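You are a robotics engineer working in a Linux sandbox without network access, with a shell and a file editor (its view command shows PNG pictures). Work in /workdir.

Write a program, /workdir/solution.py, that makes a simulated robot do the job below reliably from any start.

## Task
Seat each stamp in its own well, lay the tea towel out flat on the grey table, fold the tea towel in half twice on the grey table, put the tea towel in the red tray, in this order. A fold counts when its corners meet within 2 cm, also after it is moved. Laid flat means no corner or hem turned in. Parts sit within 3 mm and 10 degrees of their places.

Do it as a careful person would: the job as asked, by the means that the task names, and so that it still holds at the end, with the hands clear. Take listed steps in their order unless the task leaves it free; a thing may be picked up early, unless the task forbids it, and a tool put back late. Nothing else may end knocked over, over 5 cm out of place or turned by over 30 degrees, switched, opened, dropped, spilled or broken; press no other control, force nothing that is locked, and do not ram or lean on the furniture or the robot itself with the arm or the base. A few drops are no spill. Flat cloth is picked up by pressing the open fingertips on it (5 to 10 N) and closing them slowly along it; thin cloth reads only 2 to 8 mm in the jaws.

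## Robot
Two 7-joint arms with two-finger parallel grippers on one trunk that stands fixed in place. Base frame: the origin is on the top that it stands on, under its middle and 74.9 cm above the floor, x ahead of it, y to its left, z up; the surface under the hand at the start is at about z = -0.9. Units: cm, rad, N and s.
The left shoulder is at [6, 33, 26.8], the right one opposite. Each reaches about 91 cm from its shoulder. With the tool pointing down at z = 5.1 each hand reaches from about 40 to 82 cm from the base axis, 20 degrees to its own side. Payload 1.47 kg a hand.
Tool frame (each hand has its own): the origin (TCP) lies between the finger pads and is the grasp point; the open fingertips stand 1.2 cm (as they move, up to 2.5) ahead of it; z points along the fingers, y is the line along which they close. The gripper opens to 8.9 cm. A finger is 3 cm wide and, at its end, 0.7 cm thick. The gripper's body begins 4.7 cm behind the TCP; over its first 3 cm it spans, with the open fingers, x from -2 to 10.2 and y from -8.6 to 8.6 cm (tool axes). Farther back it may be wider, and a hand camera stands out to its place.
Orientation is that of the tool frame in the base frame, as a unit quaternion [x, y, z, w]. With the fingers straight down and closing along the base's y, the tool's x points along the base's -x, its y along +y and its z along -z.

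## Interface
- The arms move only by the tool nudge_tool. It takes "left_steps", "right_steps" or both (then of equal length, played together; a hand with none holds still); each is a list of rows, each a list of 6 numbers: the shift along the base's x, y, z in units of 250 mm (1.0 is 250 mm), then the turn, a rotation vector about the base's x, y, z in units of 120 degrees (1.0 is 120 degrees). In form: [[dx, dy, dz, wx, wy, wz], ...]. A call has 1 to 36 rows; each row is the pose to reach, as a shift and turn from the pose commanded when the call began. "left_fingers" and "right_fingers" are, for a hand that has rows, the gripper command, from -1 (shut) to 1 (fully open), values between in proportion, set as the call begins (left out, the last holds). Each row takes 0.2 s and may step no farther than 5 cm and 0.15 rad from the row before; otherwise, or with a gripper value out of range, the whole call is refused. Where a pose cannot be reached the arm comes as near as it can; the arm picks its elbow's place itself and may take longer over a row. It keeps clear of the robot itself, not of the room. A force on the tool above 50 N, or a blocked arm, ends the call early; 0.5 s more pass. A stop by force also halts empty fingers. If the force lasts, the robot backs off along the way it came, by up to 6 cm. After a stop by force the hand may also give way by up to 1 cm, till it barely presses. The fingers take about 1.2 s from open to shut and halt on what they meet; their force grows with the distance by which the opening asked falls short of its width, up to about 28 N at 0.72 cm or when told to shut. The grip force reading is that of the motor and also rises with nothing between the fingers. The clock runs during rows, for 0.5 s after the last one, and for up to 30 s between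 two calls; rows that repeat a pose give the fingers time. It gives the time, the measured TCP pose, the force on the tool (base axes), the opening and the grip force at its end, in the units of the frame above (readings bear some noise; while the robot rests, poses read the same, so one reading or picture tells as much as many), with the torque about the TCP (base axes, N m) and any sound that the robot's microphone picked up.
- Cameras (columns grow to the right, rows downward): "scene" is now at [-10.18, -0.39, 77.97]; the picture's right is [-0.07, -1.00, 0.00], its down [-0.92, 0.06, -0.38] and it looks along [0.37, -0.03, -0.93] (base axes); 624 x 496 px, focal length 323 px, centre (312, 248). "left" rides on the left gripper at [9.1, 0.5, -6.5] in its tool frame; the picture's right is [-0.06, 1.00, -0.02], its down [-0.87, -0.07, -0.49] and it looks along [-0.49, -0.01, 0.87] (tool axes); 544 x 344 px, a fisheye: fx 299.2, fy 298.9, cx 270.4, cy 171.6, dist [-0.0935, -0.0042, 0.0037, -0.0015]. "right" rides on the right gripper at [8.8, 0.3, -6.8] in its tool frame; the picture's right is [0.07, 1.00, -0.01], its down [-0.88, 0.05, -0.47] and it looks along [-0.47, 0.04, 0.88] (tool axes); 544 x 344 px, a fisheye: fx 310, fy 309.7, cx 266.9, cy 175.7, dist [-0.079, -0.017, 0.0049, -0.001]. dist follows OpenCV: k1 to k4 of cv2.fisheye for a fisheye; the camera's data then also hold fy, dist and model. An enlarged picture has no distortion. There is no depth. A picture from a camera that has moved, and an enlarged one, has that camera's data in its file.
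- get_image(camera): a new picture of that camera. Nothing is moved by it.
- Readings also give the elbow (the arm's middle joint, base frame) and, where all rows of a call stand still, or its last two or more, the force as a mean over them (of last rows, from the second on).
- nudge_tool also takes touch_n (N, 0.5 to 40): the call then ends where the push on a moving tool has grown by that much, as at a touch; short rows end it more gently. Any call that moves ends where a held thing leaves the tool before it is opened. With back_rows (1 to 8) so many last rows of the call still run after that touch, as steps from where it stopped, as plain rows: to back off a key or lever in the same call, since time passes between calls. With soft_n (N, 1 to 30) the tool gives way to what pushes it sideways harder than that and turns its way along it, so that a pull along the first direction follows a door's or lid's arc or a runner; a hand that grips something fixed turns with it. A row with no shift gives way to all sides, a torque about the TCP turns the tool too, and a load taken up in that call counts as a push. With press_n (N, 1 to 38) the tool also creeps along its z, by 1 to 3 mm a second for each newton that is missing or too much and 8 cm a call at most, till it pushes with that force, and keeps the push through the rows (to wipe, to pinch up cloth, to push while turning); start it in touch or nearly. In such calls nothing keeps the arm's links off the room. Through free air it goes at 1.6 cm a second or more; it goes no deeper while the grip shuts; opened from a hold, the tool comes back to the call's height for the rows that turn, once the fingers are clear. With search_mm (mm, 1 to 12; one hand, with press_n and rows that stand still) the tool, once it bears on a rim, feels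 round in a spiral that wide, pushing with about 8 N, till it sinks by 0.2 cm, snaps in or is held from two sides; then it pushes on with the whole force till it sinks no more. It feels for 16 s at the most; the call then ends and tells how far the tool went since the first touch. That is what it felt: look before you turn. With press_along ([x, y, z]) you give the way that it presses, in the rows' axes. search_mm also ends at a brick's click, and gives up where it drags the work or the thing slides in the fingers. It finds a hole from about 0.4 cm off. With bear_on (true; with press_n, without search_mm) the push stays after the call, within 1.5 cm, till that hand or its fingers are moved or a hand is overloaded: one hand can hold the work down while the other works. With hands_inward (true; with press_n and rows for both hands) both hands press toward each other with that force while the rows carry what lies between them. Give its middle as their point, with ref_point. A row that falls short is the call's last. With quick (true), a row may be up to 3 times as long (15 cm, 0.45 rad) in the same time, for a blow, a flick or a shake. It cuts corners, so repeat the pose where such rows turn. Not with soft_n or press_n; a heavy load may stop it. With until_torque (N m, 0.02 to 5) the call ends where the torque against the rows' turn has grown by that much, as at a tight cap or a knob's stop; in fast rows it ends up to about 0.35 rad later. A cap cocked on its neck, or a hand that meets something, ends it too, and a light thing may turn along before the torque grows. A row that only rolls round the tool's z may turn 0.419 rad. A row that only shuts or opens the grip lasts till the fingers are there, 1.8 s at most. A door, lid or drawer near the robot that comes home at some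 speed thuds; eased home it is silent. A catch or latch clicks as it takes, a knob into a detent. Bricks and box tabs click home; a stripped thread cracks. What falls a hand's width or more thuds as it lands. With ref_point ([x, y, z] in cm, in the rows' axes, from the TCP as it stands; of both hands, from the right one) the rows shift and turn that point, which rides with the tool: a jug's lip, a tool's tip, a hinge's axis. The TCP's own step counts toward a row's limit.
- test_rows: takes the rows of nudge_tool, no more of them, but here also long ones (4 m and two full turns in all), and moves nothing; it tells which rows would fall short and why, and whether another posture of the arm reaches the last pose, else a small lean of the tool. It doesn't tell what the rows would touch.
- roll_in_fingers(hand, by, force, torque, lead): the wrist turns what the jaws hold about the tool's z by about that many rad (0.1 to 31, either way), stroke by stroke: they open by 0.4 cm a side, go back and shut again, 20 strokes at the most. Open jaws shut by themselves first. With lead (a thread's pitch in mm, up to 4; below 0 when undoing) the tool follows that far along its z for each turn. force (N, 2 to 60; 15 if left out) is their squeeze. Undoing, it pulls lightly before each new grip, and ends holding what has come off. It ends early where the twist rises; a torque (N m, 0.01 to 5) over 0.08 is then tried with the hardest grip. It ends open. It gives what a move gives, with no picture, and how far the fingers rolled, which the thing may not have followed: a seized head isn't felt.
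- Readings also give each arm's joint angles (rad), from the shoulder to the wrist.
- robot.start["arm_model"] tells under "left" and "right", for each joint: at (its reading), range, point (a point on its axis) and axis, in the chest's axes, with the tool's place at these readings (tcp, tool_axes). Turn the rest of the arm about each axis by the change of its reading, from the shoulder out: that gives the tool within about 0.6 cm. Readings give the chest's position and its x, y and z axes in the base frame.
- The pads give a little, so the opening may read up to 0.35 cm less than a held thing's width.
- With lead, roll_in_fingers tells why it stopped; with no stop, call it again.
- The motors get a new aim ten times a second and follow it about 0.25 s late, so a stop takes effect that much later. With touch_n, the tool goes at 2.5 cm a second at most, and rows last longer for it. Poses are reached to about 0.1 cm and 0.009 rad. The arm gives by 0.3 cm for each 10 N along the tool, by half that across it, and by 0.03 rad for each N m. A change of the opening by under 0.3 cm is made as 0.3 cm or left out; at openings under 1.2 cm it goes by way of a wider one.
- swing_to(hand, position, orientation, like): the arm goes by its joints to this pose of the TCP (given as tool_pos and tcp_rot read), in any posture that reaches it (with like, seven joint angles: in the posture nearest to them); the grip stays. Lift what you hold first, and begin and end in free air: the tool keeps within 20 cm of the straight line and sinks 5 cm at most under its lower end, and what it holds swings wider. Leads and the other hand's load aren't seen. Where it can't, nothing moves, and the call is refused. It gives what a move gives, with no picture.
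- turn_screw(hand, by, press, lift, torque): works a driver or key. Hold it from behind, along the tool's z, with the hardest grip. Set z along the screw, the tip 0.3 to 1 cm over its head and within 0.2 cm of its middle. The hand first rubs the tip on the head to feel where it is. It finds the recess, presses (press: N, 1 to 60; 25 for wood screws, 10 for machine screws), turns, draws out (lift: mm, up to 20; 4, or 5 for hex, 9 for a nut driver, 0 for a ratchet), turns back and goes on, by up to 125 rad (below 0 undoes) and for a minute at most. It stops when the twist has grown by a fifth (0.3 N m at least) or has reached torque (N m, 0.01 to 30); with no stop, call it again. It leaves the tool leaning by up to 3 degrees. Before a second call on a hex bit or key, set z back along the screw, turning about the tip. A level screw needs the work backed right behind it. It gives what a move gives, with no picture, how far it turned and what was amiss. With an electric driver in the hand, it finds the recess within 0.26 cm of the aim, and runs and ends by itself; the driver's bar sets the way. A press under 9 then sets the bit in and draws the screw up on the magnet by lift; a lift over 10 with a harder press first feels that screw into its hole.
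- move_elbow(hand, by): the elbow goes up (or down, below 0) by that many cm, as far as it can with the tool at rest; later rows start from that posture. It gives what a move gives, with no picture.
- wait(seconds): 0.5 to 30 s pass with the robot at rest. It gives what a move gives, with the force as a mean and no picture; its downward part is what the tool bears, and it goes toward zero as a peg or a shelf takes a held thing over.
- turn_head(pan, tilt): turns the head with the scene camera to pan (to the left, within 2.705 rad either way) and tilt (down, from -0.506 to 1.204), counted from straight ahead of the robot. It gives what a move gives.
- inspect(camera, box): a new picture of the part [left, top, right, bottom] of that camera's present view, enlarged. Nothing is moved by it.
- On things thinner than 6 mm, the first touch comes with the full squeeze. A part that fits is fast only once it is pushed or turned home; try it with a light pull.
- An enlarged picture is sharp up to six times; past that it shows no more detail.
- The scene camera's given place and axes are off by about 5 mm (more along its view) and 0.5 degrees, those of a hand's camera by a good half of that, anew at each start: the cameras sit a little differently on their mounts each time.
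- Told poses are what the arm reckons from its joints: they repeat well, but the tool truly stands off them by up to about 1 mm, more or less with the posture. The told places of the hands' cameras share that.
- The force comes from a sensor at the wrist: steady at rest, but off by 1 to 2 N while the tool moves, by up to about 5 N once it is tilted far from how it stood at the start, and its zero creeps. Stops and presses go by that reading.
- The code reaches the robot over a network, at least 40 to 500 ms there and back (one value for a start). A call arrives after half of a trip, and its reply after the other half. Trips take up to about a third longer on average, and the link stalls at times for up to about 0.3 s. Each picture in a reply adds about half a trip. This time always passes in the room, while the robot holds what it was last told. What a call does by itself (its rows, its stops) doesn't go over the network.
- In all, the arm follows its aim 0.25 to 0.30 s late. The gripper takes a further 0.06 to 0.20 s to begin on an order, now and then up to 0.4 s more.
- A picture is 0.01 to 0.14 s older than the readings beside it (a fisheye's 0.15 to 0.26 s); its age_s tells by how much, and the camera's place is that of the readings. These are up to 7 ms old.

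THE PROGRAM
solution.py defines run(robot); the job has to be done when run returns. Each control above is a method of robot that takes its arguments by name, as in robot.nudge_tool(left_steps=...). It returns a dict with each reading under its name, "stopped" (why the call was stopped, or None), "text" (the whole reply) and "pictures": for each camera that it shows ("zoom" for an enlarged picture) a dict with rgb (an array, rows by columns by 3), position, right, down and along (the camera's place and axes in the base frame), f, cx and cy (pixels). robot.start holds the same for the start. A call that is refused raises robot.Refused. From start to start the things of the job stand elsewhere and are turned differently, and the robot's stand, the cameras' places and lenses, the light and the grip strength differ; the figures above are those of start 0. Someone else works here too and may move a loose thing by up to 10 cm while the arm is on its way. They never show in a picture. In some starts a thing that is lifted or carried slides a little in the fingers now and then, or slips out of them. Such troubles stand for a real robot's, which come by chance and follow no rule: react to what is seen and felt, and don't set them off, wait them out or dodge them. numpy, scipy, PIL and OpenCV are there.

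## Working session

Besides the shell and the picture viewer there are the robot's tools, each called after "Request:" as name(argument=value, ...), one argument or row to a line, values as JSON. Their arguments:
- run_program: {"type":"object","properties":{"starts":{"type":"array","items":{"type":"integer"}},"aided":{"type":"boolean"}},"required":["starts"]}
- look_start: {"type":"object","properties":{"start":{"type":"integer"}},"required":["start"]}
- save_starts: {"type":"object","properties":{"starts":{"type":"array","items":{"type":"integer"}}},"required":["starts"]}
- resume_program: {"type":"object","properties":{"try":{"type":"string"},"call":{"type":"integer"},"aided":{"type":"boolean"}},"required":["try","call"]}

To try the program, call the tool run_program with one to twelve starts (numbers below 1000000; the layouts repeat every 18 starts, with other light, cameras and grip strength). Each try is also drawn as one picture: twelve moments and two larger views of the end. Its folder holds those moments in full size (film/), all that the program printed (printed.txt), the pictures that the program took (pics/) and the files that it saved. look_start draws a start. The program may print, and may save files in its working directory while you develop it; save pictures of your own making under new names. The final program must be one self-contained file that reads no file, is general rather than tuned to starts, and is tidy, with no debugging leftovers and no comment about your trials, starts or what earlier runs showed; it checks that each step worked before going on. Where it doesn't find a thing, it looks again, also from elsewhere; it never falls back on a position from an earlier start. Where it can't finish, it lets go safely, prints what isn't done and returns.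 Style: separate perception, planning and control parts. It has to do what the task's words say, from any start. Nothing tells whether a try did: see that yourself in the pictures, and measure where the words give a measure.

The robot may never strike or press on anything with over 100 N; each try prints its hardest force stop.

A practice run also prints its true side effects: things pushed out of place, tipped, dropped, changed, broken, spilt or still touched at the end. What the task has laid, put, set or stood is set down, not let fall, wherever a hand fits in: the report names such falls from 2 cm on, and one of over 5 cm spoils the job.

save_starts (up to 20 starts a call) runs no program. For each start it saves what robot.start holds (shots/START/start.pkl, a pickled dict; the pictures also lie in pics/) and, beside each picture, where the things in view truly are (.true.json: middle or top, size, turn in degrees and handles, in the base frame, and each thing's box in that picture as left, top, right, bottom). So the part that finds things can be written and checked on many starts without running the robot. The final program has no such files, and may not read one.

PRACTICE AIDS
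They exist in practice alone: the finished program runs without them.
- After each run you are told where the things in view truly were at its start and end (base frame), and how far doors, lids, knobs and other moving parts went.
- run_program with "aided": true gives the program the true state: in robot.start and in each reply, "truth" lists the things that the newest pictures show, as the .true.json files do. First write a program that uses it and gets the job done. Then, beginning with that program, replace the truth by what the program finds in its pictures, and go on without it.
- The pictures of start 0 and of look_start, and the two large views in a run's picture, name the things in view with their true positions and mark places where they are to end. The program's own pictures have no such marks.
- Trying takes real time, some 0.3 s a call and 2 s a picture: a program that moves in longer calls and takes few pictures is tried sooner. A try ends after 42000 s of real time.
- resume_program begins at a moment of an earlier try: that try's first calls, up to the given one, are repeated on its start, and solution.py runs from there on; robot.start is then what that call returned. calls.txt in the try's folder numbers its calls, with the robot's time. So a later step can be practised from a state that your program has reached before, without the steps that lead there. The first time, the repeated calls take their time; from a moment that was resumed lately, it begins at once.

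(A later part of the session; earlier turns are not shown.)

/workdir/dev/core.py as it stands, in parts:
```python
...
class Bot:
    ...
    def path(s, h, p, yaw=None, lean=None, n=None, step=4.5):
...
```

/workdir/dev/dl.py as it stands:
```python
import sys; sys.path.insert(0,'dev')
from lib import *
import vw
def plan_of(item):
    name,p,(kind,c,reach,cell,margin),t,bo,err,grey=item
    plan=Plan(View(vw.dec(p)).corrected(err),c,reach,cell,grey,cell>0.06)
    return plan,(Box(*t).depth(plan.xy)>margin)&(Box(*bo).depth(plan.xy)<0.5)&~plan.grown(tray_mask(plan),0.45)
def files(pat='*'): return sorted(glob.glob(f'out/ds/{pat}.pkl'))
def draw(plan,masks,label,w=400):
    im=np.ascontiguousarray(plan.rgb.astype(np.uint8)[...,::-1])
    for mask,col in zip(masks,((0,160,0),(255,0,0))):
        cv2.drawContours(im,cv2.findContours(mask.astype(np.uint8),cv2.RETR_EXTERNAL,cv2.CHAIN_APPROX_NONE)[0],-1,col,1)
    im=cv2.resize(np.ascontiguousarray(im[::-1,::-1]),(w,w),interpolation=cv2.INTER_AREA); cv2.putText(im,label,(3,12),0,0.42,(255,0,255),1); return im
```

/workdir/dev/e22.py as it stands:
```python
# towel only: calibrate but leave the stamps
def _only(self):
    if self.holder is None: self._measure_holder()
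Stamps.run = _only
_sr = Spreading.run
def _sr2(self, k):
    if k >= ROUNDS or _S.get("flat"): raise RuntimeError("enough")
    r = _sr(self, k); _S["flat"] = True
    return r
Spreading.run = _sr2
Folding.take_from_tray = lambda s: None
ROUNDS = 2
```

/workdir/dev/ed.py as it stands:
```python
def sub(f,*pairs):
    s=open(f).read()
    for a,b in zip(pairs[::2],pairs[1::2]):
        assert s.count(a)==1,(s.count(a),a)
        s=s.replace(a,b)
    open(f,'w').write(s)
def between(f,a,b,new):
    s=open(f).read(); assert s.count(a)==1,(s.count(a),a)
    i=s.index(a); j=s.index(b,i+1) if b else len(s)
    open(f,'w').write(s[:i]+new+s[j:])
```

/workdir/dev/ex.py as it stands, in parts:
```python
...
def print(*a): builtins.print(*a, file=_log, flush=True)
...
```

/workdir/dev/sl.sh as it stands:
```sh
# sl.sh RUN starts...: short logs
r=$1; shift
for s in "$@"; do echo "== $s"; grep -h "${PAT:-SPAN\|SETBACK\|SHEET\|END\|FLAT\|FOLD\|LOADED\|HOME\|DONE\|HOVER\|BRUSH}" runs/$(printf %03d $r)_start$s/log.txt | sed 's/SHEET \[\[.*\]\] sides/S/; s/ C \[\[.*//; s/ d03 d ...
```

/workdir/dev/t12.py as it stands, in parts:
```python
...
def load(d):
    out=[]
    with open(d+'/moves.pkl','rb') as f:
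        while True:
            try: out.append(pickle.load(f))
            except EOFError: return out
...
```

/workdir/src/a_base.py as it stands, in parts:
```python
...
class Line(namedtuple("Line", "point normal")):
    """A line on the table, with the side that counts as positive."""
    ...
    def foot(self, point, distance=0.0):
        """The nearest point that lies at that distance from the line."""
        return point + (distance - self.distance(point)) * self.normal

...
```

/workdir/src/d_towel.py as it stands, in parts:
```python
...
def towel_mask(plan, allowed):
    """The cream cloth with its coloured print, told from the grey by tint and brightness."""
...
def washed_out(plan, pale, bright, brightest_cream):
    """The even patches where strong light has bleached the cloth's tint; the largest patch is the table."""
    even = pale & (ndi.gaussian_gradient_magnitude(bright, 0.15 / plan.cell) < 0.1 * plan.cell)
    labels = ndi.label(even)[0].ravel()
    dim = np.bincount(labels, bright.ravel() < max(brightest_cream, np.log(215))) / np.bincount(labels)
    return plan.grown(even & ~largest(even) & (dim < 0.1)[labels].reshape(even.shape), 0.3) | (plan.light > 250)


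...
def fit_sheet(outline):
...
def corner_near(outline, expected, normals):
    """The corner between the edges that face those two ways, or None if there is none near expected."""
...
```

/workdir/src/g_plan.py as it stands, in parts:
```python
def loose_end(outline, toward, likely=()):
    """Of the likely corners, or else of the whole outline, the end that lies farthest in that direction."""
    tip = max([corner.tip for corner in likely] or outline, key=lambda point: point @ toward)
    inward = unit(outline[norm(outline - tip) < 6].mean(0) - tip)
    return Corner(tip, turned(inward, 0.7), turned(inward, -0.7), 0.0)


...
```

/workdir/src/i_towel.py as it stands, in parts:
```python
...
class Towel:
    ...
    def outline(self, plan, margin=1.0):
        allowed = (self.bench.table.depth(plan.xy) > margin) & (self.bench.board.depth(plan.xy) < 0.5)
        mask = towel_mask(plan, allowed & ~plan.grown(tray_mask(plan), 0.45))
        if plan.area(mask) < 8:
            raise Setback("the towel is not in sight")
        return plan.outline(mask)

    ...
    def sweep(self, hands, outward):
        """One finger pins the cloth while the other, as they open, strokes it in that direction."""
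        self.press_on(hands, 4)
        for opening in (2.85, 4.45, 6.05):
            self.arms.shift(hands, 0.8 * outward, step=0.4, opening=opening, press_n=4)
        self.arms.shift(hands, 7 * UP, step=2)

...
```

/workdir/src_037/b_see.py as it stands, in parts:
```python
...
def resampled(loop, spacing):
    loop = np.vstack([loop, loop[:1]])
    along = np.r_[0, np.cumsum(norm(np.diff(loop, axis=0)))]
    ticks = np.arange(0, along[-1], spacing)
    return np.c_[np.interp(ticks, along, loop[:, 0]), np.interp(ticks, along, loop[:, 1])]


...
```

View /workdir/out/m.png

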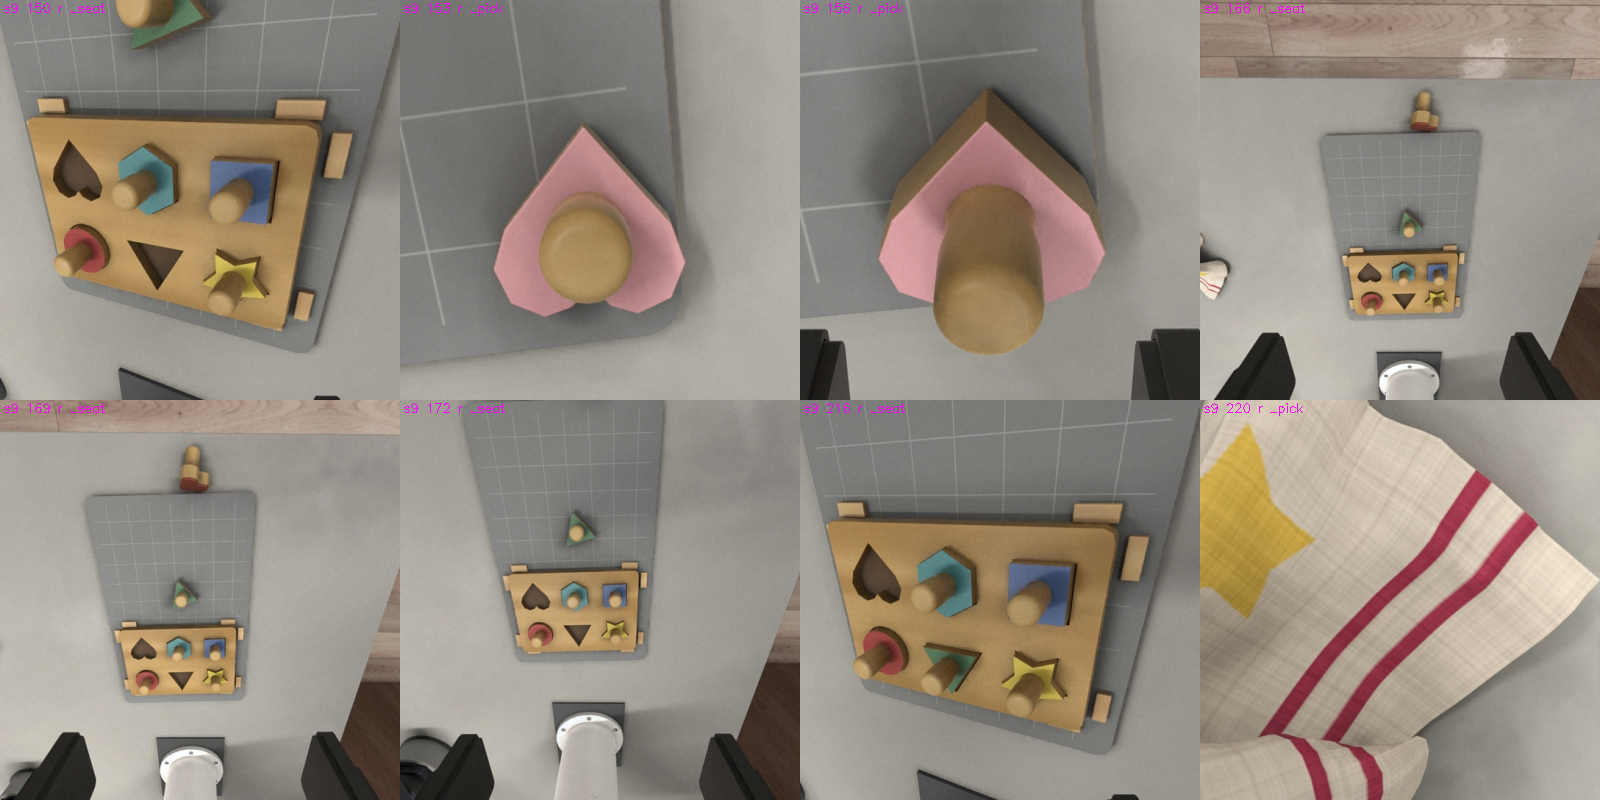

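```bash
cd /workdir; for d in runs/00[89]* runs/01[01]* runs/031*; do n=$(grep -h "STOP.*left the tool" $d/log.txt 2>/dev/null | wc -l); p=$(grep -c "PICK" $d/log.txt); echo -n "${d#runs/}:$p/$n "; done
```

```text
008_start1:0/0 008_start10:0/0 008_start15:0/0 008_start2:0/0 008_start3:0/0 008_start4:0/0 009_start10:0/0 009_start11:0/0 009_start14:0/0 009_start15:0/0 009_start2:0/0 009_start3:0/0 009_start4:0/0 009_start9:0/0 010_start0:0/0 010_start1:0/0 010_start13:0/0 010_start2:0/0 010_start4:0/0 010_start5:0/1 010_start7:0/0 010_start9:0/0 011_start0:0/0 011_start13:0/1 011_start2:0/0 011_start3:0/0 011_start4:0/0 011_start5:0/1 011_start7:0/0 011_start9:0/1 031_start0:8/1 031_start1:6/0 031_start11:6/0 031_start13:6/0 031_start2:6/0 031_start3:8/0 031_start4:8/0 031_start5:6/0 031_start6:6/0 031_start7:6/0 031_start8:6/0 031_start9:6/1 
```

```bash
cd /workdir && grep -H "STOP.*left the tool" runs/*/log.txt | sed 's/runs.//; s/.log.txt//; s/ STOP stopped in//; s/: the held.*//' | awk '{print}' | tr '\n' ';' | cut -c1-3000; echo; grep -h "SETBACK.*left the tool" runs/0{19,20,31,37}*/log.txt | sed 's/.*measured one//' | sort | uniq -c; PAT='PICK\|SEAT\|SETB\|STOP\|DONE' sh dev/sl.sh 31 0 | head -24
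```

```text
010_start5:[63 t=110]   row 6 (right hand);011_start13:[120 t=218]   row 2 (right hand);011_start5:[153 t=234]   row 2 (right hand);011_start9:[134 t=259]   row 1 (left hand);019_start3:[160 t=223]   row 1 (right hand);019_start3:[161 t=224]   row 3 (right hand);021_start13:[99 t=166]   row 2 (left hand);021_start13:[113 t=189]   row 12 (right hand);023_start0:[88 t=143]   row 2 (left hand);024_start0:[81 t=131]   row 2 (right hand);024_start2:[81 t=121]   row 2 (right hand);024_start4:[81 t=146]   row 2 (right hand);024_start5:[105 t=154]   row 2 (right hand);024_start6:[81 t=146]   row 2 (right hand);025_start13:[57 t=90]   row 2 (right hand);026_start10:[87 t=422]   row 2 (left hand);031_start0:[413 t=763]   row 2 (left hand);031_start9:[160 t=282]   row 9 (right hand);

      1  ['_seat', '_carry', '_move', 'move']
      1  ['shut_and_lift', 'shift', '_move', 'move']
== 0
[50] PICK triangle [ 55.5 -28.4 0.5] 1.4
[52] SEAT True [ 0.0 -0.0 0.6]
[73] PICK star [ 43.1 -36.9 1.1 ] 1.4
[76] SEAT True [0.0 0.2 0.3]
[96] PICK round [ 46.5 -48.4 1.0] 1.4
[99] SEAT True [-0. -0.4 0.3]
[119] PICK hexagon [ 43.5 -27.1 0.8] 1.4
[122] SEAT True [ 0.4 -0.3 0.2]
[142] PICK square [ 51.1 -38.9 1.1 ] 1.4
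[145] SEAT True [ 0.2 -0.4 0.3 ]
[165] PICK heart [ 43.0 -43.2 1.2] 1.4
[169] STOP stopped in row 2 (right hand): it sank and bears again, or is held from two sides
[169] SEAT True [ 0.0 -0.1 0.7]
[198] PICK heart [ 36.8 -32.7 1.7] 1.4
[217] PICK heart [ 45.3 -40.0 1.0] 1.4
[220] SEAT True [ 0.1 -0.3 0.3]
[231] STAMPS DONE
[365] SETBACK a corner or a hem is turned in ['work', 'run', '_smooth']
[413] STOP stopped in row 2 (left hand): the held thing left the tool
[413] SETBACK stopped in row 2 (left hand): the held thing left the tool ['shut_and_lift', 'shift', '_move', 'move']
[436] SETBACK no long hem was found ['work', 'run', '_take_long_hem']
[777] STAMPS DONE
```

```bash
cd /workdir
sed -i 's/^ROUNDS = 2/ROUNDS = 4/' dev/e22.py && sh dev/b.sh dev/full.py dev/e22.py && python3 - <<'EOF'
import sys; sys.path.insert(0,'/workdir/dev')
from dl import *
for f in files('037_start[139]*'):
    out=[]
    for it in pickle.load(open(f,'rb')):
        if it[2][0]=='measure':
            plan,allowed=plan_of(it); out.append(round(float(fit_sheet(plan.outline(towel_mask(plan,allowed))).dent),1))
    print(f,out)
print(Line(np.array([60.,0]),np.array([-1.,0])).foot(np.array([50.,3]),1.4))
o=resampled(np.array([[0,0],[20,0],[20,15],[0,15.]]),0.1); print(corner_near(o,np.array([2.,17.5]),np.diag((-1,1))),corner_near(o,np.array([2.,12.5]),np.diag((-1,1))),corner_near(o,np.array([8.,15]),np.diag((-1,1))),loose_end(o,(1,0.2)).tip)
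EOF
```

```text
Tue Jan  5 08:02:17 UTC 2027
out/ds/037_start1.pkl [0.8, 0.5, 0.5, 0.7, 1.2, 1.0, 0.6, 0.5, 0.5, 1.4]
out/ds/037_start10.pkl [0.5, 0.4, 0.4, 0.2, 0.2, 0.2, 0.5, 0.6, 0.7, 0.5, 0.5, 0.6, 1.7, 1.6, 1.9]
out/ds/037_start12.pkl [0.8, 0.6, 0.3, 0.4, 0.4, 0.6, 0.6, 0.5, 1.6, 1.2, 0.8]
out/ds/037_start14.pkl [0.3, 0.2, 0.3, 0.3, 0.3, 0.3, 0.3, 0.3, 0.3, 1.1]
out/ds/037_start15.pkl [0.4, 0.2, 0.2, 0.3, 0.3, 0.3, 0.4, 1.6, 1.7, 1.1]
out/ds/037_start16.pkl []
out/ds/037_start17.pkl [0.6, 0.3, 0.3, 0.4, 0.3, 0.3, 0.4, 0.4, 0.3, 1.3, 1.4, 1.6, 1.5]
out/ds/037_start3.pkl [0.7, 0.5, 0.4, 0.5, 0.3, 0.2, 0.3, 0.7, 0.6, 0.5, 1.6, 1.4, 1.6]
out/ds/037_start9.pkl [0.7, 0.2, 0.3, 0.3, 0.1, 0.3, 0.4, 0.4, 0.3, 0.2, 0.3]
[58.6  3. ]
[ 0. 15.] [ 0. 15.] None [20. 15.]
```

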